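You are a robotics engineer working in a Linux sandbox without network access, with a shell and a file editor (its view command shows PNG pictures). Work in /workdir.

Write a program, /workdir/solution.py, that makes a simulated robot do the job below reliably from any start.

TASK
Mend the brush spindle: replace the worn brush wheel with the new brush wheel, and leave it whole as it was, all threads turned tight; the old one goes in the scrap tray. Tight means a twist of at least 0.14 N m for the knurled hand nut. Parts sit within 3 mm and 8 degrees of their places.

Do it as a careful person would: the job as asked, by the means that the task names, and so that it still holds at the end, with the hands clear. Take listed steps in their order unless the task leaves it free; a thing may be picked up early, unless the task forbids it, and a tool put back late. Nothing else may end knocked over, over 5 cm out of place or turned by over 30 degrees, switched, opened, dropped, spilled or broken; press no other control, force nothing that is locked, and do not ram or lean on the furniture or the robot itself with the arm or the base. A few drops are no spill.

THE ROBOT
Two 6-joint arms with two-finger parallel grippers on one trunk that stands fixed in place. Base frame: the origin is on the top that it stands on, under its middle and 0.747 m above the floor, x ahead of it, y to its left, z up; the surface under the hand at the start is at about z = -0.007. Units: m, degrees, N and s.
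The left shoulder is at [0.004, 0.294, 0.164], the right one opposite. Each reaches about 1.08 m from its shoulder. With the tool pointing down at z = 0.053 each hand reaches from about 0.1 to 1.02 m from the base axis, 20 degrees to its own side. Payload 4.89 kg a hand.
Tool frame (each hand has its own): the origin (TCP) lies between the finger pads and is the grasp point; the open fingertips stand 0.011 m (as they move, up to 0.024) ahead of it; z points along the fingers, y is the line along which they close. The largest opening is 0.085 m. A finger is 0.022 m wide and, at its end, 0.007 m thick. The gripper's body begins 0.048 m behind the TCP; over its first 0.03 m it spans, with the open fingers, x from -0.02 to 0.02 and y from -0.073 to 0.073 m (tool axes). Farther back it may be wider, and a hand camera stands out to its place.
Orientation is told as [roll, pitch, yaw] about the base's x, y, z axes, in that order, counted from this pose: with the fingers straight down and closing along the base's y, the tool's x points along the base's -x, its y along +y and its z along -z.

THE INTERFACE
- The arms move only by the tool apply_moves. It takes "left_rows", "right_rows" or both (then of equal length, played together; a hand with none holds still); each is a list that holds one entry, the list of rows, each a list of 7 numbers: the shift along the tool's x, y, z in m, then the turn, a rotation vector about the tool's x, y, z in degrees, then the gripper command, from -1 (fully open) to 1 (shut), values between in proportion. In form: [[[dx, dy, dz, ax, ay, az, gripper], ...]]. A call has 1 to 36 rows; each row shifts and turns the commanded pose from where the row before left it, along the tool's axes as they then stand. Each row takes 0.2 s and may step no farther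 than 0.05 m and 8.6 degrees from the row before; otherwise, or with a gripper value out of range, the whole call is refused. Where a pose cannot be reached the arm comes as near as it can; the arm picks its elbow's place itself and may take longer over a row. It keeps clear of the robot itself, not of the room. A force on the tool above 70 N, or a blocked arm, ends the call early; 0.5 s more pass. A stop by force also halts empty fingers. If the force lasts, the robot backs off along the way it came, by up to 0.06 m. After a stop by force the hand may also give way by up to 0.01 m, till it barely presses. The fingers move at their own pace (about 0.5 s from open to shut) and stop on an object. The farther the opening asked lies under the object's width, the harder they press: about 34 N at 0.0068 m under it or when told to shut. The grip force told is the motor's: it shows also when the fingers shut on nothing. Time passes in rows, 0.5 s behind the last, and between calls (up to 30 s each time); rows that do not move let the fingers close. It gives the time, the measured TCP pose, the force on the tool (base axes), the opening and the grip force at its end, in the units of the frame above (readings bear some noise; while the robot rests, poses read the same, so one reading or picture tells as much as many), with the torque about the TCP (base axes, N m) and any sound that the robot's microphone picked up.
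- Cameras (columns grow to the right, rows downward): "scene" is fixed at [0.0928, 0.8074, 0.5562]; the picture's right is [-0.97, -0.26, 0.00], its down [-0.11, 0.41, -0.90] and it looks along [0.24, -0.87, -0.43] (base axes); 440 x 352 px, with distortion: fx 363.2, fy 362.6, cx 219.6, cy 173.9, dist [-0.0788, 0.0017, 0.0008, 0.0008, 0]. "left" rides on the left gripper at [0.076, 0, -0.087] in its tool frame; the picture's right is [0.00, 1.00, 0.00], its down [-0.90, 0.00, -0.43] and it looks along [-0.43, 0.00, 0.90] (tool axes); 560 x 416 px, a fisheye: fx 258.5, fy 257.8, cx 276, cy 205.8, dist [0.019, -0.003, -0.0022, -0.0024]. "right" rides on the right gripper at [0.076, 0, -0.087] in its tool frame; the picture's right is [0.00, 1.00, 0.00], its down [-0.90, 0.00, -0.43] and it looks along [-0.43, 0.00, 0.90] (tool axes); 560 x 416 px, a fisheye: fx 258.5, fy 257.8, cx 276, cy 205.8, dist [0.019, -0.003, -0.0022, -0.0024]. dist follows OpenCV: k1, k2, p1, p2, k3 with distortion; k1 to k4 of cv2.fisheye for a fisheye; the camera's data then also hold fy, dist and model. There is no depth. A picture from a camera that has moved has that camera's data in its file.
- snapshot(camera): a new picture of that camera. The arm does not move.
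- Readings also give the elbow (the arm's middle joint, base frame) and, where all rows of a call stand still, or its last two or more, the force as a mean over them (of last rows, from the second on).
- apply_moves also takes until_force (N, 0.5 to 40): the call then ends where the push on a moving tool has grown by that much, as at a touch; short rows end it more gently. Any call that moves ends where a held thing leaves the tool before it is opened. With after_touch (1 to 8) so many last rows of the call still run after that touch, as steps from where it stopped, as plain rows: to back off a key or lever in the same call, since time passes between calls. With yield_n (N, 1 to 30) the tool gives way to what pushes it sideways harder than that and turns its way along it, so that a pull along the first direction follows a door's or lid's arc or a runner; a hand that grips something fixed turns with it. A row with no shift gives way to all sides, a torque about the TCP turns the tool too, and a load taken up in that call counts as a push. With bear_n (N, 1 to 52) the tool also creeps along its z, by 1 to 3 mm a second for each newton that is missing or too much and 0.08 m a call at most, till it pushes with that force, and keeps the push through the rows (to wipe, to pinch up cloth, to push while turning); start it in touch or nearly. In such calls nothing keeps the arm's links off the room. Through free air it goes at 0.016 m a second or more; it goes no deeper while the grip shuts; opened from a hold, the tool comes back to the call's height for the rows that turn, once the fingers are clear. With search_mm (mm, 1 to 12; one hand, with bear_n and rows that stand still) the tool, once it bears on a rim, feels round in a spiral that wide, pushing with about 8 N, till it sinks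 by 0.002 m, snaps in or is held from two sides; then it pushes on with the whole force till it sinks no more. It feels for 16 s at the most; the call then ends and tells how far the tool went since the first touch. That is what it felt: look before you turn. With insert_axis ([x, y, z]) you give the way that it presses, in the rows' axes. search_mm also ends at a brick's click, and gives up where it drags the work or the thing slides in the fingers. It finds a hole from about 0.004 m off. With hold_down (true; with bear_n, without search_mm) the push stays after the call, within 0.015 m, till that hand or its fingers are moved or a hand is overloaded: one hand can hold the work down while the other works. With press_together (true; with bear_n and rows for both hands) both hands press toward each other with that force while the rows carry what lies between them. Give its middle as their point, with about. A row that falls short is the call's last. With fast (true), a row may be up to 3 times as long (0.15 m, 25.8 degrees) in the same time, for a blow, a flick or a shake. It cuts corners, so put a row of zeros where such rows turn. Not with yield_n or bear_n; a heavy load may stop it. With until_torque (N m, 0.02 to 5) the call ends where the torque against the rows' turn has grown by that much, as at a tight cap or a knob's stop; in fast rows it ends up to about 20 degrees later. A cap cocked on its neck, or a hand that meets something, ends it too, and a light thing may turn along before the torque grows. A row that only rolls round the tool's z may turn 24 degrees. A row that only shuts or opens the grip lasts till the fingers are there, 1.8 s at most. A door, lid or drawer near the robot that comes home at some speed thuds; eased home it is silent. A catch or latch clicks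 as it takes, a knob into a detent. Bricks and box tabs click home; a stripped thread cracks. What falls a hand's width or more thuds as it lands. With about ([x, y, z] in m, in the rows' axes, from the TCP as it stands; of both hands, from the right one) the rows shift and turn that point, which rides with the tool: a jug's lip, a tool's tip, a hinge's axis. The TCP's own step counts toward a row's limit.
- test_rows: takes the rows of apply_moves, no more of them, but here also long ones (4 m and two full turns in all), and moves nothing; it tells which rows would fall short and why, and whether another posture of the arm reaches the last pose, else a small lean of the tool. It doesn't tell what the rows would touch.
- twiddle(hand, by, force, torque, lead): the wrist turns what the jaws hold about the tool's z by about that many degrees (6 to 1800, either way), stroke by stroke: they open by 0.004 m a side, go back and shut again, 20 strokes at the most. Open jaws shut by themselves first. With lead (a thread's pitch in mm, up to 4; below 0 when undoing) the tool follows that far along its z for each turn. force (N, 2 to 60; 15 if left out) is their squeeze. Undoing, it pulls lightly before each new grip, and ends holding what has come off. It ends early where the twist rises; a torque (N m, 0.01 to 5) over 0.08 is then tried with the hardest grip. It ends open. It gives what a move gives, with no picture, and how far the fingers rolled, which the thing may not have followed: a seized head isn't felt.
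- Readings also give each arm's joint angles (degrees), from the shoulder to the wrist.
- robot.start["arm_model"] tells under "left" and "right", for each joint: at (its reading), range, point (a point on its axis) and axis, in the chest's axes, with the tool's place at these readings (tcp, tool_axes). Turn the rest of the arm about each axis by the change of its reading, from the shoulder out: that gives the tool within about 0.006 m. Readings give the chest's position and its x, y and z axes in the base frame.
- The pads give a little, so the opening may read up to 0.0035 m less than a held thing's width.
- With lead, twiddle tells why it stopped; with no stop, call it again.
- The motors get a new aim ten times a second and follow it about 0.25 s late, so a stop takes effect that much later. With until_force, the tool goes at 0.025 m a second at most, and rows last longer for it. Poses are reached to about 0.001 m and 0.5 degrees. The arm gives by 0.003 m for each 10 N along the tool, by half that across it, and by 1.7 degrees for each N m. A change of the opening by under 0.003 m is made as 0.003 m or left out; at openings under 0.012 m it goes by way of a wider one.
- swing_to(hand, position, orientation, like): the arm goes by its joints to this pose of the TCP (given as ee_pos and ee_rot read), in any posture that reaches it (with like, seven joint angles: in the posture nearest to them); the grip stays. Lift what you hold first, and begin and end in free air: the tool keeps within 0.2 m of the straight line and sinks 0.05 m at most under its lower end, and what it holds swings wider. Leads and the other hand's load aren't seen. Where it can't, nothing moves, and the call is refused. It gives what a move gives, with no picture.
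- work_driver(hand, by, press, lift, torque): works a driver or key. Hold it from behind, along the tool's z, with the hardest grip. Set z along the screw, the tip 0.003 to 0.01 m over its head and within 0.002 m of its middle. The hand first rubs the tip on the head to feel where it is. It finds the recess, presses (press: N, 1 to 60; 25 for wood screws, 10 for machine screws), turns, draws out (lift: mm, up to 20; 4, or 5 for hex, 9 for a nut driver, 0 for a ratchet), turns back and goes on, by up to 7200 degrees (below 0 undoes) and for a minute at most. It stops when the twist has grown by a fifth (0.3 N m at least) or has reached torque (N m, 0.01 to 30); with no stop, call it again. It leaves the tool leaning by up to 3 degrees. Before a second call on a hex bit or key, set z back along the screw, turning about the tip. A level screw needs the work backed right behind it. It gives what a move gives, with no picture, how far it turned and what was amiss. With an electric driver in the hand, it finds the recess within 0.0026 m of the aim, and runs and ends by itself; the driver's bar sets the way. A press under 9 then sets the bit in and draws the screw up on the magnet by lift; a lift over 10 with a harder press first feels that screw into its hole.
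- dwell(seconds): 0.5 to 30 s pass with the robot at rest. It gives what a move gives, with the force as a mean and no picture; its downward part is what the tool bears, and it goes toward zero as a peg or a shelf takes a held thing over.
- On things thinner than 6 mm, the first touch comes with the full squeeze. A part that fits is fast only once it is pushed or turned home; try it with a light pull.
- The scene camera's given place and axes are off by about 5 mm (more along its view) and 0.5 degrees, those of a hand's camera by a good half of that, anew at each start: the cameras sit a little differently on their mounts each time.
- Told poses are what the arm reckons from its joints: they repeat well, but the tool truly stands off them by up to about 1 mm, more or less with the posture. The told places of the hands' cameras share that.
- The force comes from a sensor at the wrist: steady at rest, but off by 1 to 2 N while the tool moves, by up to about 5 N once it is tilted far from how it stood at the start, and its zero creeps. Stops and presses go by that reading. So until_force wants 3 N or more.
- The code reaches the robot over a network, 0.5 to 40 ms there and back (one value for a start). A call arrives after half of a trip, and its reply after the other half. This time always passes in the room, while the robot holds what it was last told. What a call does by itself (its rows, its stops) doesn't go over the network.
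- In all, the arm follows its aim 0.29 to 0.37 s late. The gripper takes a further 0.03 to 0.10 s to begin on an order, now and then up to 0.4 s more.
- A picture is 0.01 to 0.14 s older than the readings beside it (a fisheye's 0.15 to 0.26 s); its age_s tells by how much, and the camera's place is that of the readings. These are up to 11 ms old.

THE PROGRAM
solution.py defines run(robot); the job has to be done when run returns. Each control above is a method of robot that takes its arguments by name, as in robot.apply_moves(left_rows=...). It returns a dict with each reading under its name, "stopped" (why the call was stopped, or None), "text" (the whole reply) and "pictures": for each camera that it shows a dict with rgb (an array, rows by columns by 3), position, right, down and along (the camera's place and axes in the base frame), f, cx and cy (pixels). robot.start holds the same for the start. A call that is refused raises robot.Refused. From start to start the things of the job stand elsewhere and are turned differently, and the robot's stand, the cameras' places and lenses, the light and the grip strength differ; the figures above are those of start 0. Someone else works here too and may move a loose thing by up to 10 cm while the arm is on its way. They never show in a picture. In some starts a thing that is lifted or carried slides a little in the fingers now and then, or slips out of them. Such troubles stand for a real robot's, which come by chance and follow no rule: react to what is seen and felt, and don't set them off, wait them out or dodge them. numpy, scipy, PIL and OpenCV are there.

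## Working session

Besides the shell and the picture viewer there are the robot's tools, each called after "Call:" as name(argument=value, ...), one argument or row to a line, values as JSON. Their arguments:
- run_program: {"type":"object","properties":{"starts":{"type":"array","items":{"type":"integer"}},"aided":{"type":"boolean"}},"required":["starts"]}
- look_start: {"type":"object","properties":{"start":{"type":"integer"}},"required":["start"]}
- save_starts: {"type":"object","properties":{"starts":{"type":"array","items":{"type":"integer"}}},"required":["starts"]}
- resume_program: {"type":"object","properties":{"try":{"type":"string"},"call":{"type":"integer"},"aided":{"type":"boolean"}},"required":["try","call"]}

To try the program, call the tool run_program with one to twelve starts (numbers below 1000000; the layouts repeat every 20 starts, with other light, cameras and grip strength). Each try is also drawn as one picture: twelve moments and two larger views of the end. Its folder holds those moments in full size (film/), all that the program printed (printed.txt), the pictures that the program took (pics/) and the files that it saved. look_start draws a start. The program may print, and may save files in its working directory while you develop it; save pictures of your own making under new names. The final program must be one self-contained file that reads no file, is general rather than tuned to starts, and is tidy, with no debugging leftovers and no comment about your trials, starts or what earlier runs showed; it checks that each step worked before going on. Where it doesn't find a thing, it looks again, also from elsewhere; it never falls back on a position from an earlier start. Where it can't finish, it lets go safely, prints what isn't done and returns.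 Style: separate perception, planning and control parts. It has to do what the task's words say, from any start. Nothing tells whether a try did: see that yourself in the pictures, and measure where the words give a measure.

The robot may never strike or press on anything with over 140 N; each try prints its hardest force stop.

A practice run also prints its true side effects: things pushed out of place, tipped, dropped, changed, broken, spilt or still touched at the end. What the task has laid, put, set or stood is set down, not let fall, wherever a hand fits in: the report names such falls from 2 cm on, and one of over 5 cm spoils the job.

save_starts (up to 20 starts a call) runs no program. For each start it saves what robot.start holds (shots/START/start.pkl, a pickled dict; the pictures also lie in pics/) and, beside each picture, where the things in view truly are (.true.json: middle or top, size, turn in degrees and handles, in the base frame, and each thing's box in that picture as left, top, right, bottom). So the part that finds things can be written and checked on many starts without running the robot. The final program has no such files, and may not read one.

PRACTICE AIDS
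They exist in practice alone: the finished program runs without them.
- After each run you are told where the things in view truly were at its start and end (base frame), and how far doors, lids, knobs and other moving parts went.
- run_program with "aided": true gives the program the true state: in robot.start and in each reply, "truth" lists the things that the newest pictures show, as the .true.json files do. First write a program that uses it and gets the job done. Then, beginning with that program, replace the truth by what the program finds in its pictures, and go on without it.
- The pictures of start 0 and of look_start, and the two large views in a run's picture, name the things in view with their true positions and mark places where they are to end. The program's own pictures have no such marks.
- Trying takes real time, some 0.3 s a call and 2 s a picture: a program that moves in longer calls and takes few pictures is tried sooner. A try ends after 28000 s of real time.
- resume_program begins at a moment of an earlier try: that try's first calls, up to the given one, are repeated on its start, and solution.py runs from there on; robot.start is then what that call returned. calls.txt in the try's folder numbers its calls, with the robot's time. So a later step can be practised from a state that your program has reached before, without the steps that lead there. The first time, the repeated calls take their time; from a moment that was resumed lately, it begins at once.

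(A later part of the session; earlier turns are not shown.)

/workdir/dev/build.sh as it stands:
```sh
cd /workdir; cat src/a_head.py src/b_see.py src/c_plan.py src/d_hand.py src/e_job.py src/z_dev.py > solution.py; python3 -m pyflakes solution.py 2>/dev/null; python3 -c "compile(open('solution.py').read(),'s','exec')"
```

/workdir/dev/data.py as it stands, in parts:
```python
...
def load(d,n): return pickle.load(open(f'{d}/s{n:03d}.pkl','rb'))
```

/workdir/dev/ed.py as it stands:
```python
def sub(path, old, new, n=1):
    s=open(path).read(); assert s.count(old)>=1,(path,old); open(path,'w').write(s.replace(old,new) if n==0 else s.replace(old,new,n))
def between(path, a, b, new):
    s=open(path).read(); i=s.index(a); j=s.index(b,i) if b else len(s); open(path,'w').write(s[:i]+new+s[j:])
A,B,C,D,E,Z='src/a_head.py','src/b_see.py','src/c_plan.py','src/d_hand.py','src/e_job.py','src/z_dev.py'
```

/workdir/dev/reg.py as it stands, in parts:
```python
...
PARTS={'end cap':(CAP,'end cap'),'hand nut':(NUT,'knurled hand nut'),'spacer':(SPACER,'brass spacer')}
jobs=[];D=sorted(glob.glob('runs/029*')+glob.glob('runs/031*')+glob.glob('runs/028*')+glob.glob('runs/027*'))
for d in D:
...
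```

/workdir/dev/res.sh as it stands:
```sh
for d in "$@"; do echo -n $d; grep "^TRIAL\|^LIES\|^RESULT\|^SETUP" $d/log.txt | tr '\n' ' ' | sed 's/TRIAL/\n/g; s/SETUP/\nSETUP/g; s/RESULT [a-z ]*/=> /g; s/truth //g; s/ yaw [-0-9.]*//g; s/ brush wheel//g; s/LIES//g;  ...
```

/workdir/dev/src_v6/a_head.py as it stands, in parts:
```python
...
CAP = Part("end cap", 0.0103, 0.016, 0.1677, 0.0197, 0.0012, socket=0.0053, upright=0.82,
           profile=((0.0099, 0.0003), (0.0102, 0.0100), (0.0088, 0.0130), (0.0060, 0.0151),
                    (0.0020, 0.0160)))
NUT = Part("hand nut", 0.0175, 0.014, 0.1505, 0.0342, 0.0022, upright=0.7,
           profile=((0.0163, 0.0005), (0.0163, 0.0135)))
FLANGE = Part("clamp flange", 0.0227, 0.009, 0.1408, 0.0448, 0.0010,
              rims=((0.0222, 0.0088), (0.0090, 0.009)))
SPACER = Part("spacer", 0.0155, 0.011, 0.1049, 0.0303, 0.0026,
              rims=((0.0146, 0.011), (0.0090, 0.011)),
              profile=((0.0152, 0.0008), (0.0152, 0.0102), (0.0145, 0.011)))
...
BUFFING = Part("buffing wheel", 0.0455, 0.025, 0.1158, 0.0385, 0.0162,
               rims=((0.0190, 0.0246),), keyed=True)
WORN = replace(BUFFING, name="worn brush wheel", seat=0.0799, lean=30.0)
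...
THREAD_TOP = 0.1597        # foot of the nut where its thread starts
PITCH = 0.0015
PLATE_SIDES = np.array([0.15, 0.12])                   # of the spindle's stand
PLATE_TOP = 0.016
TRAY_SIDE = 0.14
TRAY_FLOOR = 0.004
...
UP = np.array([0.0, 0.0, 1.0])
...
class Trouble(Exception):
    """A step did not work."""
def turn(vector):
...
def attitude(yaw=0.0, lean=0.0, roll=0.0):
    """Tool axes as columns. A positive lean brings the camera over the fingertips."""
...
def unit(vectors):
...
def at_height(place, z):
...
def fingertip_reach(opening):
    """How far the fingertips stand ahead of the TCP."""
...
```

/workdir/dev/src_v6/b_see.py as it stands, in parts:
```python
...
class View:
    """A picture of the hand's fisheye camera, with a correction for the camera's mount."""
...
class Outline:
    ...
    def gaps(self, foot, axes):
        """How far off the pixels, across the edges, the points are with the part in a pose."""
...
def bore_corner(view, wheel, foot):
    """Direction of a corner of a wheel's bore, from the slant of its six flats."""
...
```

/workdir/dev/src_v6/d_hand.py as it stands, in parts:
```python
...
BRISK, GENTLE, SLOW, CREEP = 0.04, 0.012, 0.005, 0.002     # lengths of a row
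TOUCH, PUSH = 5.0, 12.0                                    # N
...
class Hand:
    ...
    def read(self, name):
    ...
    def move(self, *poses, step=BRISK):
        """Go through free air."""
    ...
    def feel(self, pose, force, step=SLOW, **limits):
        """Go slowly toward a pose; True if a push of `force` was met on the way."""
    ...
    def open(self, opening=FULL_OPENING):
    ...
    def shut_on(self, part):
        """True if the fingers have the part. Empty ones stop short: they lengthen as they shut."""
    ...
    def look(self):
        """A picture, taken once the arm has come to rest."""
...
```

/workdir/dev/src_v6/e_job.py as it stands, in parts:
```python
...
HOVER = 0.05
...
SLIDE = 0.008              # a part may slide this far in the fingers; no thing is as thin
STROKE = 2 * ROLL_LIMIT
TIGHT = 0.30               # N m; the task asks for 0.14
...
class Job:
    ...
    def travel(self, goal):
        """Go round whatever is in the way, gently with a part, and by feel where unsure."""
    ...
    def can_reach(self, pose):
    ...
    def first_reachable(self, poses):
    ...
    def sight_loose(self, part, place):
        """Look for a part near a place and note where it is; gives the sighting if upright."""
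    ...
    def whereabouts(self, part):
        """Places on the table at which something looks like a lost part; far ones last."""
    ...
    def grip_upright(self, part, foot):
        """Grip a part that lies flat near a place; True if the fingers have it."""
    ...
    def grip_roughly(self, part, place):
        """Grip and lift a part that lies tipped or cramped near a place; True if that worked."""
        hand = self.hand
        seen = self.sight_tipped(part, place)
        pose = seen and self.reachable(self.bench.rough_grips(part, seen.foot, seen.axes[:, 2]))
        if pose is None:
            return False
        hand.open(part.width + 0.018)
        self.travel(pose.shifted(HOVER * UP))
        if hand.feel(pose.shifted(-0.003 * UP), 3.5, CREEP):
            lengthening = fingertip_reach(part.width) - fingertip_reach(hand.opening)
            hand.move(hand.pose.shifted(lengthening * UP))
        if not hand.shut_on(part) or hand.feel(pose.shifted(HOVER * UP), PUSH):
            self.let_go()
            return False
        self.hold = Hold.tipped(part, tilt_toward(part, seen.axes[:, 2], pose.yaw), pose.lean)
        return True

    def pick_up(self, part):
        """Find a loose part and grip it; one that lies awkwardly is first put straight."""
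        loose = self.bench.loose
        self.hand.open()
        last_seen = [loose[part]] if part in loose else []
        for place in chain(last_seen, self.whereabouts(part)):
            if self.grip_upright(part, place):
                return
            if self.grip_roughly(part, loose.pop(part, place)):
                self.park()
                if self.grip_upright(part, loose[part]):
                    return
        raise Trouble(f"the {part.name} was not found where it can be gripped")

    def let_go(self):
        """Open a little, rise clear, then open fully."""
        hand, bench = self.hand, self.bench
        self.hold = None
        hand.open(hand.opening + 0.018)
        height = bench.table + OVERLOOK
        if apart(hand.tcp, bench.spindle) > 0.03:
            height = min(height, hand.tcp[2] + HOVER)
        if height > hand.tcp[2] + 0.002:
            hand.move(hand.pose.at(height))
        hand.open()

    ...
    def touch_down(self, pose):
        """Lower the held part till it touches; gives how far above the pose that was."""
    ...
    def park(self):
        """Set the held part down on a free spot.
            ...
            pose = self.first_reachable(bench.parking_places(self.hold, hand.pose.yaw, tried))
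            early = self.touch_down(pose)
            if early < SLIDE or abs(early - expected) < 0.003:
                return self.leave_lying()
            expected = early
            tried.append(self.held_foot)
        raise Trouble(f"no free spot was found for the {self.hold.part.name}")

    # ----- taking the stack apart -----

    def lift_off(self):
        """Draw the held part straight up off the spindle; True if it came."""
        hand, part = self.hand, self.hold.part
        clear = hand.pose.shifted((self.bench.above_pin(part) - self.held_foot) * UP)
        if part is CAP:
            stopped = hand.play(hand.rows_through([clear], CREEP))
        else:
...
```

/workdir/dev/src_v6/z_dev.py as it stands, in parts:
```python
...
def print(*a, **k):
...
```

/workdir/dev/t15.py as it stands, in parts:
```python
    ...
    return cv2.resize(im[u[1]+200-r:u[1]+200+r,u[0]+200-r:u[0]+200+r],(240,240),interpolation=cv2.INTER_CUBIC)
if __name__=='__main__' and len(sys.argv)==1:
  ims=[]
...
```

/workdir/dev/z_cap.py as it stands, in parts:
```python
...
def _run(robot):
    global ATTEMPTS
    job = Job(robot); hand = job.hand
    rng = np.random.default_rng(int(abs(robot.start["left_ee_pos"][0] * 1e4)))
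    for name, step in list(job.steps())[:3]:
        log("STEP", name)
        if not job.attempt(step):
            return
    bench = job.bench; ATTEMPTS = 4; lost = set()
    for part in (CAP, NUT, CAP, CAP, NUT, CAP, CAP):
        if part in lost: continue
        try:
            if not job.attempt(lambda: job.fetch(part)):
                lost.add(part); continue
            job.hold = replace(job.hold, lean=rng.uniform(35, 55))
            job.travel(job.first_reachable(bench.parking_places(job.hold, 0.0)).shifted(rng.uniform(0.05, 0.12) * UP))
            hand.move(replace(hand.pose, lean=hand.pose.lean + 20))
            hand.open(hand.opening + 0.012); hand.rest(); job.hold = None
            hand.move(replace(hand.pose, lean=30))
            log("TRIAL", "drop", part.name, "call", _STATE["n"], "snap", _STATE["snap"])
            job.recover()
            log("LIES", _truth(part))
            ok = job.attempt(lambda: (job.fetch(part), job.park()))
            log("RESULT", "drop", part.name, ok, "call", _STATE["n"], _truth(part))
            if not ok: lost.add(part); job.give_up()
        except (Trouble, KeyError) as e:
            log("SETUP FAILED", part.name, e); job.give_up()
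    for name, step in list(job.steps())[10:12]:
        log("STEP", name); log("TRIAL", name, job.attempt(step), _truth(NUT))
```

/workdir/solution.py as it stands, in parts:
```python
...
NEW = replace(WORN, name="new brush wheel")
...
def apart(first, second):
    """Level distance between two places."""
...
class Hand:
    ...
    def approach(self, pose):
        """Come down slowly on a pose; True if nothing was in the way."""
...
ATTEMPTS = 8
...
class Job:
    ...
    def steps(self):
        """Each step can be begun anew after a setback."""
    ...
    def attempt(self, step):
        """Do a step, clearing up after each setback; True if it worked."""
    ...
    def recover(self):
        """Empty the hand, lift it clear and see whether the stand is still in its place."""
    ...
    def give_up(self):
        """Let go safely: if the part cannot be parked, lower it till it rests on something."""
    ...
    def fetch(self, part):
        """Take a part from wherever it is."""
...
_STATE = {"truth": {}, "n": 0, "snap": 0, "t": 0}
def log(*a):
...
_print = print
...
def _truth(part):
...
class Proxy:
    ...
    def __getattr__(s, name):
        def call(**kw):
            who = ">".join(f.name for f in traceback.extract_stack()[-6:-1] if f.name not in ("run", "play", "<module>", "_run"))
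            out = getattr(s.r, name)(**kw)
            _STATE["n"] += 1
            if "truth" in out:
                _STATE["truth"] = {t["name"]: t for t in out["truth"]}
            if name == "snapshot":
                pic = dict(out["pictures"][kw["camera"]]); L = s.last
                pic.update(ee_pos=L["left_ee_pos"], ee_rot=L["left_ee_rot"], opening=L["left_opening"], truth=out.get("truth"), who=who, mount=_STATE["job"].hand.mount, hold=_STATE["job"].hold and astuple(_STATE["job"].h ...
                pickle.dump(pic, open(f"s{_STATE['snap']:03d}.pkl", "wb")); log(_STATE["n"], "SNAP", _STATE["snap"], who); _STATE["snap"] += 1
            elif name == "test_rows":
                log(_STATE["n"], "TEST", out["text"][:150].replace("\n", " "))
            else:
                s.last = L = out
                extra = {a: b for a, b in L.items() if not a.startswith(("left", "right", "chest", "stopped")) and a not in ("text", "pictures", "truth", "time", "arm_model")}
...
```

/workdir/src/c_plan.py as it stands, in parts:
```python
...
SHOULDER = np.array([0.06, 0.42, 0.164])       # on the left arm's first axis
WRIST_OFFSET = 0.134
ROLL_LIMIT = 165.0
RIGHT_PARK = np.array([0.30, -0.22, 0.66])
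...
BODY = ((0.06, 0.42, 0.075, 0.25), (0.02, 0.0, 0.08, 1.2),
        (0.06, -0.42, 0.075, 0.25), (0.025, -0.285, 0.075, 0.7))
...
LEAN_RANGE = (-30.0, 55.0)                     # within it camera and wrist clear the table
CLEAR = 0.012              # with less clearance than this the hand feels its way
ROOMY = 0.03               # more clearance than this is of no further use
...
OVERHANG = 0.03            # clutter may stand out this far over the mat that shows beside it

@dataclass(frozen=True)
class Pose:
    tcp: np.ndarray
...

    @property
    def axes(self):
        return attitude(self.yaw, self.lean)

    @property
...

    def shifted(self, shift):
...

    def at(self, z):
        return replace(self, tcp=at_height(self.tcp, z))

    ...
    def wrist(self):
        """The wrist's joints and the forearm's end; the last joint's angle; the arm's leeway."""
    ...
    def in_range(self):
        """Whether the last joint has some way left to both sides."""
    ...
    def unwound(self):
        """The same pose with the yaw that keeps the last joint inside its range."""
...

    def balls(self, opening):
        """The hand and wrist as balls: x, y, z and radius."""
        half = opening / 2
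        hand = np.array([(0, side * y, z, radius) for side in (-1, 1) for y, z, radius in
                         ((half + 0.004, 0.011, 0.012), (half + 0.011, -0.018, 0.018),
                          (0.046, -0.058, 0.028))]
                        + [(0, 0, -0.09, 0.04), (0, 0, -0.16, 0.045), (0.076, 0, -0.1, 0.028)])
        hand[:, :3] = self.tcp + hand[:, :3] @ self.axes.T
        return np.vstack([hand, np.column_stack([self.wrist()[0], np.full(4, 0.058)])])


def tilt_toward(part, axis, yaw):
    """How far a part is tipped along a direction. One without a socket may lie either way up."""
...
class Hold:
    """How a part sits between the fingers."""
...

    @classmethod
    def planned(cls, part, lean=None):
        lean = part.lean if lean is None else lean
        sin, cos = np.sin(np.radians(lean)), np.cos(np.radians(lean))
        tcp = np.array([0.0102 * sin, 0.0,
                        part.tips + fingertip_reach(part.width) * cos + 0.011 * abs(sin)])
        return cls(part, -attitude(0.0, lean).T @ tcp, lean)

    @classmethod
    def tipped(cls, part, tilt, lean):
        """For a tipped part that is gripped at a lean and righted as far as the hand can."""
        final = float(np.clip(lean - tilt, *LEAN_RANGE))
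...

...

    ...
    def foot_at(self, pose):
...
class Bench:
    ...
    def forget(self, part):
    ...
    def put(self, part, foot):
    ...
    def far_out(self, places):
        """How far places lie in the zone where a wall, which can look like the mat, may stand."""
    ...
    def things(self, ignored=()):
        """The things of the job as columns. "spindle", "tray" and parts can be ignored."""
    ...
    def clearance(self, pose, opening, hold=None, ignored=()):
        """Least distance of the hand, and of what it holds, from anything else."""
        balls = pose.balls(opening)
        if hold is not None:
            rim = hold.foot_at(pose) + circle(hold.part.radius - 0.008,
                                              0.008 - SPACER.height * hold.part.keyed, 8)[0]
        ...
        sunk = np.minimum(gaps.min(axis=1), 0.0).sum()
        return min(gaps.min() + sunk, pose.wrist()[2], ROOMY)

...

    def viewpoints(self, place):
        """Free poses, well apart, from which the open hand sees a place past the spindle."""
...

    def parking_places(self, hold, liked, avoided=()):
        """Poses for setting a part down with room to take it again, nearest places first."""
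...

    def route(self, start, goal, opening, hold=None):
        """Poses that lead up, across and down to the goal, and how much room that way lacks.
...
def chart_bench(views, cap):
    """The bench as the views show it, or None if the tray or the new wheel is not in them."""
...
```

```bash
cd /workdir && python - <<'EOF'
exec(open('dev/ed.py').read())
sub(A,"PITCH = 0.0015\n","PITCH = 0.0015\nBORE_RADIUS = 0.0083       # to a flat of a wheel's bore\nBORE_FLAT = 0.0096         # the width of such a flat\n")
sub(C,"WRIST_OFFSET = 0.134\n","UPPER_ARM, FOREARM = 0.425, 0.392\nWRIST_OFFSET = 0.134\n")
sub(C,"CLEAR = 0.012 ","TURN_OVER = 108.0          # a wheel that is turned on its edge this far falls on its other face\nCLEAR = 0.012 ")
sub(C,'''    def balls(self, opening):
        """The hand and wrist as balls: x, y, z and radius."""
        half = opening / 2
        hand = np.array([(0, side * y, z, radius) for side in (-1, 1) for y, z, radius in
                         ((half + 0.004, 0.011, 0.012), (half + 0.011, -0.018, 0.018),
                          (0.046, -0.058, 0.028))]
''','''    def balls(self, opening):
        """The fingers (four), hand, wrist and forearm as balls: x, y, z and radius."""
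        half, joints = opening / 2, self.wrist()[0]
        hand = np.array([(0, side * y, z, radius) for y, z, radius in
                         ((half + 0.004, 0.011, 0.012), (half + 0.011, -0.018, 0.018),
                          (0.046, -0.058, 0.028)) for side in (-1, 1)]
''')
sub(C,'''        return np.vstack([hand, np.column_stack([self.wrist()[0], np.full(4, 0.058)])])
''','''        forearm = joints[2] + np.outer((0.07, 0.14, 0.21), toward_elbow(joints[2]))
        return np.vstack([hand, np.column_stack([joints, np.full(4, 0.058)]),
                          np.column_stack([forearm, np.full(3, 0.052)])])
''')
sub(C,'''@dataclass(frozen=True)
class Pose:''','''def toward_elbow(end):
    """Direction of the forearm from its end at the wrist."""
    span, back = np.linalg.norm(SHOULDER - end), unit(SHOULDER - end)
    cos = np.clip((span ** 2 + FOREARM ** 2 - UPPER_ARM ** 2) / (2 * span * FOREARM), -1, 1)
    return cos * back + np.sqrt(1 - cos ** 2) * unit(UP - back[2] * back)


@dataclass(frozen=True)
class Pose:''')
sub(C,'''    @property
    def middle(self):''','''    @classmethod
    def by_bore(cls, wheel, lean, side):
        """For an overturned wheel: the corner of one fingertip in the bore, one on the rim."""
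        sin, cos = np.sin(np.radians(lean)), np.cos(np.radians(lean))
        mouth = np.array([np.sign(lean) * (BORE_FLAT / 2 * cos - 0.011),
                          side * (wheel.radius + BORE_RADIUS) / 2,
                          fingertip_reach(wheel.width) - BORE_FLAT / 2 * abs(sin)])
        return cls(wheel, mouth - attitude(0.0, lean)[2] * wheel.height, lean)

    @property
    def middle(self):''')
sub(C,'''        balls = pose.balls(opening)
        if hold''','''        balls = pose.balls(opening)
        over_table = np.min(balls[4:, 2] - balls[4:, 3]) - self.table
        if hold''')
sub(C,"return min(gaps.min() + sunk, pose.wrist()[2], ROOMY)","return min(gaps.min() + sunk, over_table, pose.wrist()[2], ROOMY)")
EOF
cat > dev/flipplan.py <<'EOF'
import pickle,sys,glob,re,time,os,copy
exec(open('src/a_head.py').read()+open('src/b_see.py').read()+open('src/c_plan.py').read())
def benches():
    if os.path.exists('dev/benches.pkl'): return pickle.load(open('dev/benches.pkl','rb'))
    out={}
    for d in sorted(glob.glob('runs/031*')+glob.glob('runs/040*')):
        n=int(d.split('start')[1])%20
        if n in out: continue
        A=[pickle.load(open(f,'rb')) for f in sorted(glob.glob(d+'/s*.pkl'))[:40]]
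        L=next((t for p in A for t in p['truth'] or [] if t['name']=='leaflet'),None)
        out[n]=(chart_bench([View(p,A[12]['mount']) for p in A[:3]],A[12]['spindle']+CAP.seat*UP),L)
    pickle.dump(out,open('dev/benches.pkl','wb')); return out
if __name__=='__main__':
  for n,(b,L) in sorted(benches().items()):
    for part in (CAP,NUT,FLANGE,BUFFING,SPACER):
        hold=Hold.planned(part); b.forget(part); pose=next(b.parking_places(hold,0.0),None); b.put(part,hold.foot_at(pose))
    columns = np.vstack([BODY, b.clutter + (0, 0, OVERHANG, 0), b.things()])
    room = (cdist(b.bare, columns[:, :2]) - columns[:, 2]).min(axis=1)
    res=[]
    for lean in (-40,-30,45):
        hold=Hold.by_bore(WORN,lean,1); L1=lean-np.sign(lean)*TURN_OVER; cnt=0; tot=0
        for place in b.bare[(room>0.07)&(b.far_out(b.bare)==0)][::4]:
            for yaw in range(0,360,30):
                pose=Pose(at_height(place,b.table+0.047)-attitude(yaw,L1)@hold.middle,yaw,L1).unwound(); tot+=1
                if pose.in_range() and not b.far_out(pose.balls(0.04)[:,:3]+(0.058,0,0)).any() and b.clearance(pose,0.045)>CLEAR: cnt+=1
        res.append((lean,cnt,tot))
    print(n,np.round(b.spindle,2),res,flush=True)
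EOF
time python dev/flipplan.py
```

```text
0 [ 0.35 -0.02 -0.01] [(-40, 28, 528), (-30, 6, 528), (45, 0, 528)]
1 [ 0.43  0.06 -0.  ] [(-40, 143, 1260), (-30, 98, 1260), (45, 0, 1260)]
2 [ 0.21  0.05 -0.  ] [(-40, 4, 396), (-30, 0, 396), (45, 0, 396)]
3 [ 0.25  0.07 -0.  ] [(-40, 10, 672), (-30, 7, 672), (45, 0, 672)]
4 [ 0.25  0.01 -0.  ] [(-40, 9, 588), (-30, 7, 588), (45, 0, 588)]
5 [ 0.23  0.12 -0.  ] [(-40, 9, 516), (-30, 8, 516), (45, 0, 516)]
6 [ 0.34  0.14 -0.  ] [(-40, 32, 756), (-30, 11, 756), (45, 0, 756)]
7 [ 0.32 -0.02 -0.01] [(-40, 13, 408), (-30, 4, 408), (45, 0, 408)]
8 [ 0.35  0.12 -0.  ] [(-40, 60, 912), (-30, 40, 912), (45, 0, 912)]
9 [0.25 0.09 0.  ] [(-40, 9, 396), (-30, 5, 396), (45, 0, 396)]
10 [ 0.45  0.1  -0.  ] [(-40, 185, 1464), (-30, 78, 1464), (45, 0, 1464)]
11 [ 0.23  0.21 -0.01] [(-40, 18, 780), (-30, 11, 780), (45, 0, 780)]
12 [ 0.45  0.14 -0.  ] [(-40, 188, 1524), (-30, 120, 1524), (45, 0, 1524)]
13 [ 0.41  0.21 -0.01] [(-40, 140, 1296), (-30, 98, 1296), (45, 0, 1296)]
14 [ 0.37  0.12 -0.01] [(-40, 73, 1104), (-30, 44, 1104), (45, 0, 1104)]
15 [ 0.39  0.17 -0.  ] [(-40, 147, 1524), (-30, 93, 1524), (45, 0, 1524)]
16 [ 0.36  0.08 -0.01] [(-40, 67, 1164), (-30, 53, 1164), (45, 0, 1164)]
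17 [ 0.38  0.26 -0.01] [(-40, 55, 876), (-30, 28, 876), (45, 0, 876)]
18 [ 0.34  0.16 -0.01] [(-40, 50, 1092), (-30, 29, 1092), (45, 0, 1092)]
19 [ 0.44  0.3  -0.  ] [(-40, 215, 1176), (-30, 134, 1176), (45, 0, 1176)]
real	1m0.651s
user	0m56.625s
sys	0m1.746s
```

```bash
cd /workdir && python - <<'EOF'
exec(open('dev/ed.py').read())
between(C,"    def parking_places(","    def route(",'''    def free_spots(self, part, avoided=()):
        """Places on the table with room round a part, nearest to the spindle first."""
        columns = np.vstack([BODY, self.clutter + (0, 0, OVERHANG, 0), self.things(),
                             *[(x, y, part.radius, z) for x, y, z in avoided]])
        room = (cdist(self.bare, columns[:, :2]) - columns[:, 2]).min(axis=1) - part.radius
        way = np.linalg.norm(self.bare - self.spindle[:2], axis=1)
        out = np.linalg.norm(self.bare - SHOULDER[:2], axis=1)
        fit = (room > 0.038) & (way > 0.15) & (out > 0.29) & (out < 0.72)
        cost = way + 5 * self.far_out(self.bare)
        return [at_height(place, self.table) for place in self.bare[fit][np.argsort(cost[fit])]]

    def parking_places(self, hold, liked, avoided=()):
        """Poses for setting a part down with room to take it again."""
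        for foot in self.free_spots(hold.part, avoided):
            grips = partial(self.grips, foot=foot, liked=liked,
                            yaws=liked + np.arange(0, 360, 45), least=0.025)
            if grips(Hold.planned(hold.part)):
                yield from grips(hold)[:1]

    def tipping_places(self, hold):
        """Poses that stand an overturned wheel on its edge, with room to back away from it."""
        wheel, lean, rated = hold.part, hold.lean + TURN_OVER, []
        for place, yaw in product(self.free_spots(wheel), range(0, 360, 20)):
            tcp = place + wheel.radius * UP - attitude(yaw, lean) @ hold.middle
            pose = Pose(tcp, yaw, lean).unwound()
            ends = pose, pose.backed(BACK_AWAY)
            if pose.in_range() and not self.far_out(ends[1].wrist()[0]).any():
                rated.append((min(self.clearance(end, wheel.width) for end in ends), pose))
        return [pose for room, pose in sorted(rated, key=lambda r: -r[0]) if room > CLEAR]

''')
sub(C,'''    def at(self, z):''','''    def backed(self, way):
        """The pose moved level, away from the camera's side."""
        return self.shifted(turn(self.yaw * UP) @ (way, 0.0, 0.0))

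    def at(self, z):''')
sub(C,"CLEAR = 0.012 ","BACK_AWAY = 0.07           # from under such a wheel\nCLEAR = 0.012 ")
P='dev/flipplan.py'
between(P,"    columns = np.vstack([BODY",None,'''    res=[]; b.forget(BUFFING)
    for lean in (-40,-30):
      for side in (1,-1):
        t=time.time(); hold=Hold.by_bore(WORN,lean,side); ps=b.tipping_places(hold); t=time.time()-t
        res.append((len(ps),)+((round(1000*min(b.clearance(e,.04) for e in (ps[0],ps[0].backed(.07)))),round(float(ps[0].backed(.07).wrist()[0][:,0].max()),2)) if ps else ()))
    print(n,np.round(b.spindle,2),res,round(t,1),flush=True)
''')
EOF
time python dev/flipplan.py; cat dev/wall.py | head -30
```

```text
0 [ 0.35 -0.02 -0.01] [(63, 30, 0.35), (63, 30, 0.45), (6, 18, 0.45), (11, 18, 0.32)] 1.6
1 [ 0.43  0.06 -0.  ] [(510, 30, 0.53), (460, 30, 0.38), (361, 18, 0.26), (292, 18, 0.28)] 4.3
2 [ 0.21  0.05 -0.  ] [(70, 30, 0.25), (39, 30, 0.27), (40, 18, 0.26), (15, 18, 0.14)] 0.9
3 [ 0.25  0.07 -0.  ] [(290, 30, 0.25), (255, 30, 0.27), (228, 18, 0.22), (208, 18, 0.16)] 3.1
4 [ 0.25  0.01 -0.  ] [(213, 30, 0.43), (157, 30, 0.35), (124, 18, 0.22), (87, 18, 0.14)] 2.4
5 [ 0.23  0.12 -0.  ] [(101, 30, 0.21), (110, 30, 0.27), (94, 18, 0.22), (98, 18, 0.16)] 1.5
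6 [ 0.34  0.14 -0.  ] [(200, 30, 0.32), (169, 30, 0.29), (168, 18, 0.22), (144, 18, 0.2)] 2.3
7 [ 0.32 -0.02 -0.01] [(98, 30, 0.39), (66, 30, 0.32), (15, 18, 0.42), (11, 18, 0.42)] 1.7
8 [ 0.35  0.12 -0.  ] [(284, 30, 0.32), (254, 30, 0.27), (245, 18, 0.22), (220, 18, 0.18)] 2.4
9 [0.25 0.09 0.  ] [(54, 30, 0.15), (44, 30, 0.21), (48, 18, 0.15), (38, 18, 0.08)] 0.7
10 [ 0.45  0.1  -0.  ] [(638, 30, 0.42), (533, 30, 0.48), (377, 18, 0.3), (284, 18, 0.32)] 4.2
11 [ 0.23  0.21 -0.01] [(492, 30, 0.32), (446, 30, 0.35), (365, 18, 0.28), (327, 18, 0.2)] 4.5
12 [ 0.45  0.14 -0.  ] [(826, 30, 0.47), (745, 30, 0.42), (694, 18, 0.28), (623, 18, 0.32)] 4.7
13 [ 0.41  0.21 -0.01] [(603, 30, 0.44), (575, 30, 0.39), (494, 18, 0.32), (480, 18, 0.26)] 3.4
14 [ 0.37  0.12 -0.01] [(597, 30, 0.37), (545, 30, 0.43), (487, 18, 0.34), (441, 18, 0.32)] 3.4
15 [ 0.39  0.17 -0.  ] [(751, 30, 0.37), (714, 30, 0.43), (615, 18, 0.36), (568, 18, 0.32)] 5.3
16 [ 0.36  0.08 -0.01] [(546, 30, 0.34), (478, 30, 0.35), (392, 18, 0.28), (344, 18, 0.28)] 4.0
17 [ 0.38  0.26 -0.01] [(284, 30, 0.32), (268, 30, 0.38), (219, 18, 0.22), (215, 18, 0.18)] 3.0
18 [ 0.34  0.16 -0.01] [(552, 30, 0.34), (470, 30, 0.4), (438, 18, 0.28), (371, 18, 0.28)] 3.9
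19 [ 0.44  0.3  -0.  ] [(701, 30, 0.32), (672, 30, 0.49), (534, 18, 0.18), (497, 18, 0.18)] 4.7
import pickle,sys,glob,re
exec(open('src/a_head.py').read()+open('src/b_see.py').read()+open('src/c_plan.py').read())
from PIL import Image
tiles=[]
for d in sys.argv[1:]:
    P=[pickle.load(open(f'runs/{d}/s{i:03d}.pkl','rb')) for i in (0,1,2,12)]
    V=[View(p,P[3]['mount']) for p in P[:3]]; table=P[3]['spindle'][2]
    g,bare=bare_table(V,table)
    top=V[1].colours_at(np.dstack([g.xy,np.full(g.xy.shape[:2],table)]))[0].clip(0,255).astype(np.uint8)
    top[bare^ndimage.binary_erosion(bare)]=(255,0,255)
    tiles.append(top[::-1,::-1])
Image.fromarray(np.vstack([np.hstack(tiles[i:i+4]) for i in range(0,len(tiles),4)])).save('dev/wall.png')
real	4m28.219s
user	4m24.870s
sys	0m0.210s
```

```bash
cd /workdir && python - <<'EOF'
exec(open('dev/ed.py').read())
between(E,"    def pick_up(","    def let_go(",'''    def grip_by_bore(self, wheel, place):
        """Grip and lift a wheel that lies on its hub; on an upright one the fingers find no rim."""
        hand = self.hand
        seen = self.sight_loose(wheel, place)
        if seen is None:
            return False
        yaws = bore_corner(hand.look(), wheel, seen.foot) + np.arange(0, 360, 60)
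        holds = {hold.pose(seen.foot, yaw): hold for yaw in yaws}
        return True

''')
between(E,"    def grip_by_bore(","    def let_go(",'''    def grip_by_bore(self, wheel, place):
        """Grip and lift a wheel that lies on its hub. On an upright one no rim meets the finger."""
        hand = self.hand
        seen = self.sight_loose(wheel, place)
        if seen is None:
            return False
        corner = bore_corner(hand.look(), wheel, seen.foot)
        for hold, pose in self.bench.bore_grips(wheel, seen.foot, corner):
            if self.can_reach(pose):
                hand.open(wheel.width + 0.006)
                self.travel(pose.shifted(HOVER * UP))
                hand.feel(pose.shifted(-0.006 * UP), 3.5, CREEP)
                hand.move(pose.at(hand.tcp[2] + OFF_BORE))
                return self.take_up(hold)
        return False

    def take_up(self, hold):
        """Shut the fingers on a loose part and lift it; True if that worked."""
        hand = self.hand
        if hand.shut_on(hold.part) and not hand.feel(hand.pose.shifted(HOVER * UP), PUSH):
            self.hold = hold
        else:
            self.let_go()
        return self.hold is not None

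    def put_straight(self, part, place):
        """Lay a part that is tipped, cramped or overturned on a free spot; True if that worked."""
        if self.grip_roughly(part, place):
            self.park()
        elif part.keyed and self.grip_by_bore(part, place):
            self.turn_over()
        else:
            return False
        return True

    def pick_up(self, part):
        """Find a loose part and grip it; one that lies awkwardly is first put straight."""
        loose = self.bench.loose
        self.hand.open()
        last_seen = [loose[part]] if part in loose else []
        for place in chain(last_seen, self.whereabouts(part)):
            if self.grip_upright(part, place) or (self.put_straight(part, loose.pop(part, place))
                                                  and self.grip_upright(part, loose[part])):
                return
        raise Trouble(f"the {part.name} was not found where it can be gripped")

''')
sub(E,'''        if not hand.shut_on(part) or hand.feel(pose.shifted(HOVER * UP), PUSH):
            self.let_go()
            return False
        self.hold = Hold.tipped(part, tilt_toward(part, seen.axes[:, 2], pose.yaw), pose.lean)
        return True
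''','''        tilt = tilt_toward(part, seen.axes[:, 2], pose.yaw)
        return self.take_up(Hold.tipped(part, tilt, pose.lean))
''')
sub(E,'''    # ----- taking the stack apart -----''','''    def turn_over(self):
        """Lean the held wheel on its edge and let it slide down off the fingertips."""
        hand, bench, wheel = self.hand, self.bench, self.hold.part
        bench.forget(wheel)
        self.touch_down(self.first_reachable(bench.tipping_places(self.hold)))
        self.hold = None
        bench.put(wheel, at_height(hand.pose.backed(0.015).tcp, bench.table))
        hand.open(wheel.width + 0.006)
        hand.feel(hand.pose.backed(BACK_AWAY), PUSH)
        self.let_go()

    # ----- taking the stack apart -----''')
sub(E,"STROKE = ","OFF_BORE = 0.0038          # a fingertip's corner rises this far in a bore to lie on a flat\nSTROKE = ")
sub(C,'''    def viewpoints(self, place):''','''    def bore_grips(self, wheel, foot, corner):
        """Holds and free poses for an overturned wheel, given the direction of a bore's corner."""
        for least, lean, side in product((CLEAR, 0.0), (-40.0, -30.0), (1, -1)):
            hold = Hold.by_bore(wheel, lean, side)
            for pose in self.grips(hold, foot, yaws=corner + np.arange(0, 360, 60), least=least):
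                yield hold, pose

    def viewpoints(self, place):''')
EOF
sh dev/build.sh
```

```text
(no output)
```

Call:
run_program(
  starts=[106],
  aided=true,
)

```text
start 106: the program ran to its end; ended at 744 s after 495 calls; force stops 0; side effects: none; picture: runs/051_start106/film.png
truly, at the start (base frame, m): spindle stand middle [0.295, 0.135, 0.08], turned -112.0 degrees; black brush wheel middle [0.295, 0.135, 0.049], turned -112.0 degrees; new brush wheel middle [0.328, 0.328, 0.005], turned -162.0 degrees; buffing wheel middle [0.295, 0.135, 0.12], turned -112.0 degrees; clamp flange middle [0.295, 0.135, 0.137], turned -112.0 degrees; knurled hand nut middle [0.295, 0.135, 0.15], turned -112.0 degrees; end cap middle [0.295, 0.135, 0.168], turned -112.0 degrees; worn brush wheel middle [0.295, 0.135, 0.084], turned -112.0 degrees; scrap tray inside top [0.13, -0.092, -0.004], turned -155.0 degrees; leaflet middle [0.519, 0.03, 0.125], turned -133.0 degrees
truly, at the end (base frame, m): spindle stand middle [0.295, 0.135, 0.08], turned -112.0 degrees; black brush wheel middle [0.295, 0.135, 0.049], turned -112.0 degrees; new brush wheel middle [0.295, 0.135, 0.084], turned -176.0 degrees; buffing wheel middle [0.295, 0.136, 0.12], turned -113.0 degrees; clamp flange middle [0.295, 0.136, 0.137], turned -111.0 degrees; knurled hand nut middle [0.295, 0.135, 0.15], turned 106.0 degrees; end cap middle [0.295, 0.135, 0.168], turned -113.0 degrees; worn brush wheel middle [0.132, -0.088, 0.009], turned -111.0 degrees; scrap tray inside top [0.13, -0.092, -0.004], turned -155.0 degrees; leaflet middle [0.519, 0.03, 0.125], turned -133.0 degrees
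285 Setback: stopped in row 9 (left hand): the held thing left the tool; the commanded pose is now the measured one
446 Setback: the end cap slid in the fingers
495 The spindle is mended and the worn wheel lies in the scrap tray.
495 robot 744.0 s, real 1009 s, calls 495
```

```bash
cd /workdir && cat > dev/z_flip.py <<'EOF'

def print(*a, **k):
    _print("PRINT", *a, file=_LOG, flush=True) if not k else _print(*a, **k)
def _run(robot):
    global ATTEMPTS
    job = Job(robot); hand = job.hand
    rng = np.random.default_rng(int(abs(robot.start["left_ee_pos"][0] * 1e4)))
    for name, step in list(job.steps())[:NSTEPS]:
        log("STEP", name)
        if not job.attempt(step):
            return
    bench = job.bench; ATTEMPTS = 2
    def edge(out):
        sides = [turn((bench.plate_yaw + a) * UP) @ (h + out, rng.uniform(-0.03, 0.03), 0) + bench.spindle for a, h in ((0, .075), (90, .06), (180, .075), (270, .06))]
        return max(sides, key=lambda p: min([apart(p, q) for q in bench.loose.values()] + [0.12, apart(p, bench.tray[0]) - 0.05]) - 0.3 * p[0])
    def hover(place):
        hand.open(); job.travel(job.first_reachable(bench.viewpoints(place)))
    def overturn(part):
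        job.fetch(part); job.park()
        hold = Hold.planned(part, -30.0)
        pose = job.first_reachable(bench.grips(hold, bench.loose[part]))
        hand.open(0.056); job.travel(pose.shifted(HOVER * UP)); hand.approach(pose)
        if not job.take_up(hold): raise Trouble("no hub grip")
        job.turn_over()
    def relocate(part, place):
        hover(bench.loose[part])
        if not job.grip_by_bore(part, bench.loose[part]): raise Trouble("no bore grip")
        bench.forget(part)
        job.touch_down(job.first_reachable(bench.grips(job.hold, place, least=0.003, ignored=["tray"])))
        job.let_go()
    places = {"open": None, "plate": lambda: edge(0.05), "tray": lambda: bench.tray[0] + rng.uniform(-0.012, 0.012, 3) * (1, 1, 0)}
    lost = set()
    for part, name in TRIALS:
        if part in lost: continue
        try:
            overturn(part)
            if places[name]: relocate(part, places[name]())
            bench.forget(part)
            log("TRIAL", name, part.name, "call", _STATE["n"], "snap", _STATE["snap"])
            job.recover()
            log("LIES", _truth(part))
            ok = job.attempt(lambda: (job.fetch(part), job.park()))
            log("RESULT", name, part.name, ok, "call", _STATE["n"], _truth(part))
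            if not ok: lost.add(part); job.give_up()
        except (Trouble, KeyError) as e:
            log("SETUP FAILED", name, part.name, e); job.give_up()
NSTEPS = 1
TRIALS = [(NEW, "open"), (NEW, "plate"), (NEW, "tray")]
EOF
sh dev/build.sh; cat dev/z_flip.py >> solution.py
```

```text
(no output)
```

Call:
run_program(
  starts=[2,6,9,13],
  aided=true,
)

```text
start 2: the program ran to its end; ended at 681 s after 432 calls; force stops 0; side effects: none; picture: runs/052_start2/film.png
truly, at the start (base frame, m): spindle stand middle [0.209, 0.055, 0.088], turned -79.0 degrees; black brush wheel middle [0.209, 0.055, 0.056], turned -79.0 degrees; new brush wheel middle [0.337, 0.188, 0.013], turned 160.0 degrees; buffing wheel middle [0.209, 0.055, 0.128], turned -79.0 degrees; clamp flange middle [0.209, 0.055, 0.145], turned -79.0 degrees; knurled hand nut middle [0.209, 0.055, 0.158], turned -79.0 degrees; end cap middle [0.209, 0.055, 0.176], turned -79.0 degrees; worn brush wheel middle [0.209, 0.055, 0.092], turned -79.0 degrees; scrap tray inside top [0.33, -0.124, 0.004], turned -105.0 degrees; leaflet middle [0.589, 0.084, 0.133], turned -80.0 degrees; scrap tray middle [0.33, -0.124, 0.011], turned -105.0 degrees; bearing oil bottle cap middle [0.668, -0.387, 0.119], turned -84.0 degrees
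truly, at the end (base frame, m): spindle stand middle [0.209, 0.055, 0.088], turned -79.0 degrees; black brush wheel middle [0.209, 0.055, 0.056], turned -79.0 degrees; new brush wheel middle [0.37, 0.06, 0.013], turned 2.0 degrees; buffing wheel middle [0.209, 0.055, 0.128], turned -79.0 degrees; clamp flange middle [0.209, 0.055, 0.145], turned -79.0 degrees; knurled hand nut middle [0.209, 0.055, 0.158], turned -79.0 degrees; end cap middle [0.209, 0.055, 0.176], turned -79.0 degrees; worn brush wheel middle [0.209, 0.055, 0.092], turned -79.0 degrees; scrap tray inside top [0.33, -0.123, 0.004], turned -105.0 degrees; leaflet middle [0.589, 0.084, 0.133], turned -80.0 degrees; scrap tray middle [0.33, -0.123, 0.011], turned -105.0 degrees

start 6: the program ran to its end; ended at 750 s after 515 calls; force stops 0; side effects: none; picture: runs/052_start6/film.png
truly, at the start (base frame, m): spindle stand middle [0.343, 0.14, 0.082], turned -67.0 degrees; black brush wheel middle [0.343, 0.14, 0.051], turned -67.0 degrees; new brush wheel middle [0.23, 0.299, 0.007], turned -117.0 degrees; buffing wheel middle [0.343, 0.14, 0.123], turned -67.0 degrees; clamp flange middle [0.343, 0.14, 0.14], turned -67.0 degrees; knurled hand nut middle [0.343, 0.14, 0.152], turned -67.0 degrees; end cap middle [0.343, 0.14, 0.17], turned -67.0 degrees; worn brush wheel middle [0.343, 0.14, 0.087], turned -67.0 degrees; scrap tray inside top [0.387, -0.137, -0.001], turned -110.0 degrees; leaflet middle [0.576, 0.224, 0.127], turned -88.0 degrees
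truly, at the end (base frame, m): spindle stand middle [0.343, 0.14, 0.082], turned -67.0 degrees; black brush wheel middle [0.343, 0.14, 0.051], turned -67.0 degrees; new brush wheel middle [0.393, 0.483, 0.007], turned 8.0 degrees; buffing wheel middle [0.343, 0.14, 0.123], turned -67.0 degrees; clamp flange middle [0.343, 0.14, 0.14], turned -67.0 degrees; knurled hand nut middle [0.343, 0.14, 0.152], turned -67.0 degrees; end cap middle [0.343, 0.14, 0.17], turned -67.0 degrees; worn brush wheel middle [0.343, 0.14, 0.087], turned -67.0 degrees; scrap tray inside top [0.387, -0.137, -0.001], turned -110.0 degrees; leaflet middle [0.576, 0.224, 0.127], turned -88.0 degrees; scrap tray middle [0.387, -0.137, 0.006], turned -110.0 degrees

start 9: the program ran to its end; ended at 604 s after 366 calls; force stops 0; side effects: none; picture: runs/052_start9/film.png
truly, at the start (base frame, m): spindle stand middle [0.312, 0.054, 0.08], turned -51.0 degrees; black brush wheel middle [0.312, 0.054, 0.049], turned -51.0 degrees; new brush wheel middle [0.263, 0.246, 0.005], turned -49.0 degrees; buffing wheel middle [0.312, 0.054, 0.12], turned -51.0 degrees; clamp flange middle [0.312, 0.054, 0.137], turned -51.0 degrees; knurled hand nut middle [0.312, 0.054, 0.15], turned -51.0 degrees; end cap middle [0.312, 0.054, 0.168], turned -51.0 degrees; worn brush wheel middle [0.312, 0.054, 0.084], turned -51.0 degrees; scrap tray inside top [0.332, -0.131, -0.004], turned -80.0 degrees; leaflet middle [0.591, 0.044, 0.125], turned -85.0 degrees; bearing oil bottle cap middle [0.773, -0.377, 0.112], turned -78.0 degrees; scrap tray middle [0.332, -0.131, 0.003], turned -80.0 degrees
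truly, at the end (base frame, m): spindle stand middle [0.312, 0.054, 0.08], turned -51.0 degrees; black brush wheel middle [0.312, 0.054, 0.049], turned -51.0 degrees; new brush wheel middle [0.227, 0.442, 0.005], turned -146.0 degrees; buffing wheel middle [0.312, 0.054, 0.12], turned -51.0 degrees; clamp flange middle [0.312, 0.054, 0.137], turned -51.0 degrees; knurled hand nut middle [0.312, 0.054, 0.15], turned -51.0 degrees; end cap middle [0.312, 0.054, 0.168], turned -51.0 degrees; worn brush wheel middle [0.312, 0.054, 0.084], turned -51.0 degrees; scrap tray inside top [0.332, -0.131, -0.004], turned -80.0 degrees; scrap tray middle [0.332, -0.131, 0.003], turned -80.0 degrees; leaflet middle [0.591, 0.044, 0.125], turned -85.0 degrees

start 13: the program ran to its end; ended at 471 s after 344 calls; force stops 0; side effects: none; picture: runs/052_start13/film.png
truly, at the start (base frame, m): spindle stand middle [0.407, 0.209, 0.082], turned -57.0 degrees; black brush wheel middle [0.407, 0.209, 0.051], turned -57.0 degrees; new brush wheel middle [0.366, 0.372, 0.007], turned 82.0 degrees; buffing wheel middle [0.407, 0.209, 0.122], turned -57.0 degrees; clamp flange middle [0.407, 0.209, 0.139], turned -57.0 degrees; knurled hand nut middle [0.407, 0.209, 0.152], turned -57.0 degrees; end cap middle [0.407, 0.209, 0.17], turned -57.0 degrees; worn brush wheel middle [0.407, 0.209, 0.087], turned -57.0 degrees; scrap tray inside top [0.315, -0.089, -0.002], turned -114.0 degrees; leaflet middle [0.664, 0.19, 0.127], turned -92.0 degrees; scrap tray middle [0.315, -0.089, 0.005], turned -114.0 degrees
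truly, at the end (base frame, m): spindle stand middle [0.407, 0.209, 0.082], turned -57.0 degrees; black brush wheel middle [0.407, 0.209, 0.051], turned -57.0 degrees; new brush wheel middle [0.375, 0.37, 0.007], turned 55.0 degrees; buffing wheel middle [0.407, 0.209, 0.122], turned -57.0 degrees; clamp flange middle [0.407, 0.209, 0.139], turned -57.0 degrees; knurled hand nut middle [0.407, 0.209, 0.152], turned -57.0 degrees; end cap middle [0.407, 0.209, 0.17], turned -57.0 degrees; worn brush wheel middle [0.407, 0.209, 0.087], turned -57.0 degrees; scrap tray inside top [0.315, -0.089, -0.002], turned -114.0 degrees; leaflet middle [0.664, 0.19, 0.127], turned -92.0 degrees; scrap tray middle [0.315, -0.089, 0.005], turned -114.0 degrees
```

```bash
cd /workdir && sh dev/res.sh runs/052*; grep -h "^PRINT" runs/052*/log.txt | cut -c1-160
```

```text
runs/052_start13
 open new 77  [457 377 7] tilt 180 => False 341 [375 370 7] tilt 180 

runs/052_start2
SETUP FAILED open new stopped in row 12 (left hand): the held thing left the tool; the commanded pose is now t
SETUP FAILED plate new stopped in row 14 (left hand): the held thing left the tool; the commanded pose is now 
 tray new 215  None => True 432 [370 60 13] tilt 0 

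runs/052_start6
 open new 73  [396 487 7] tilt 180 => False 511 [393 483 7] tilt 180 

runs/052_start9
 open new 77  None => False 363 [227 442 5] tilt 180 

PRINT Setback: the new brush wheel was not found where it can be gripped
PRINT Setback: the new brush wheel was not found where it can be gripped
PRINT robot 470.9 s, real 368 s, calls 344
PRINT Setback: the new brush wheel was not found where it can be gripped
PRINT robot 681.5 s, real 537 s, calls 432
PRINT Setback: the new brush wheel was not found where it can be gripped
PRINT Setback: the new brush wheel was not found where it can be gripped
PRINT robot 750.4 s, real 540 s, calls 515
PRINT Setback: the new brush wheel was not found where it can be gripped
PRINT Setback: the new brush wheel was not found where it can be gripped
PRINT robot 604.2 s, real 434 s, calls 366
```

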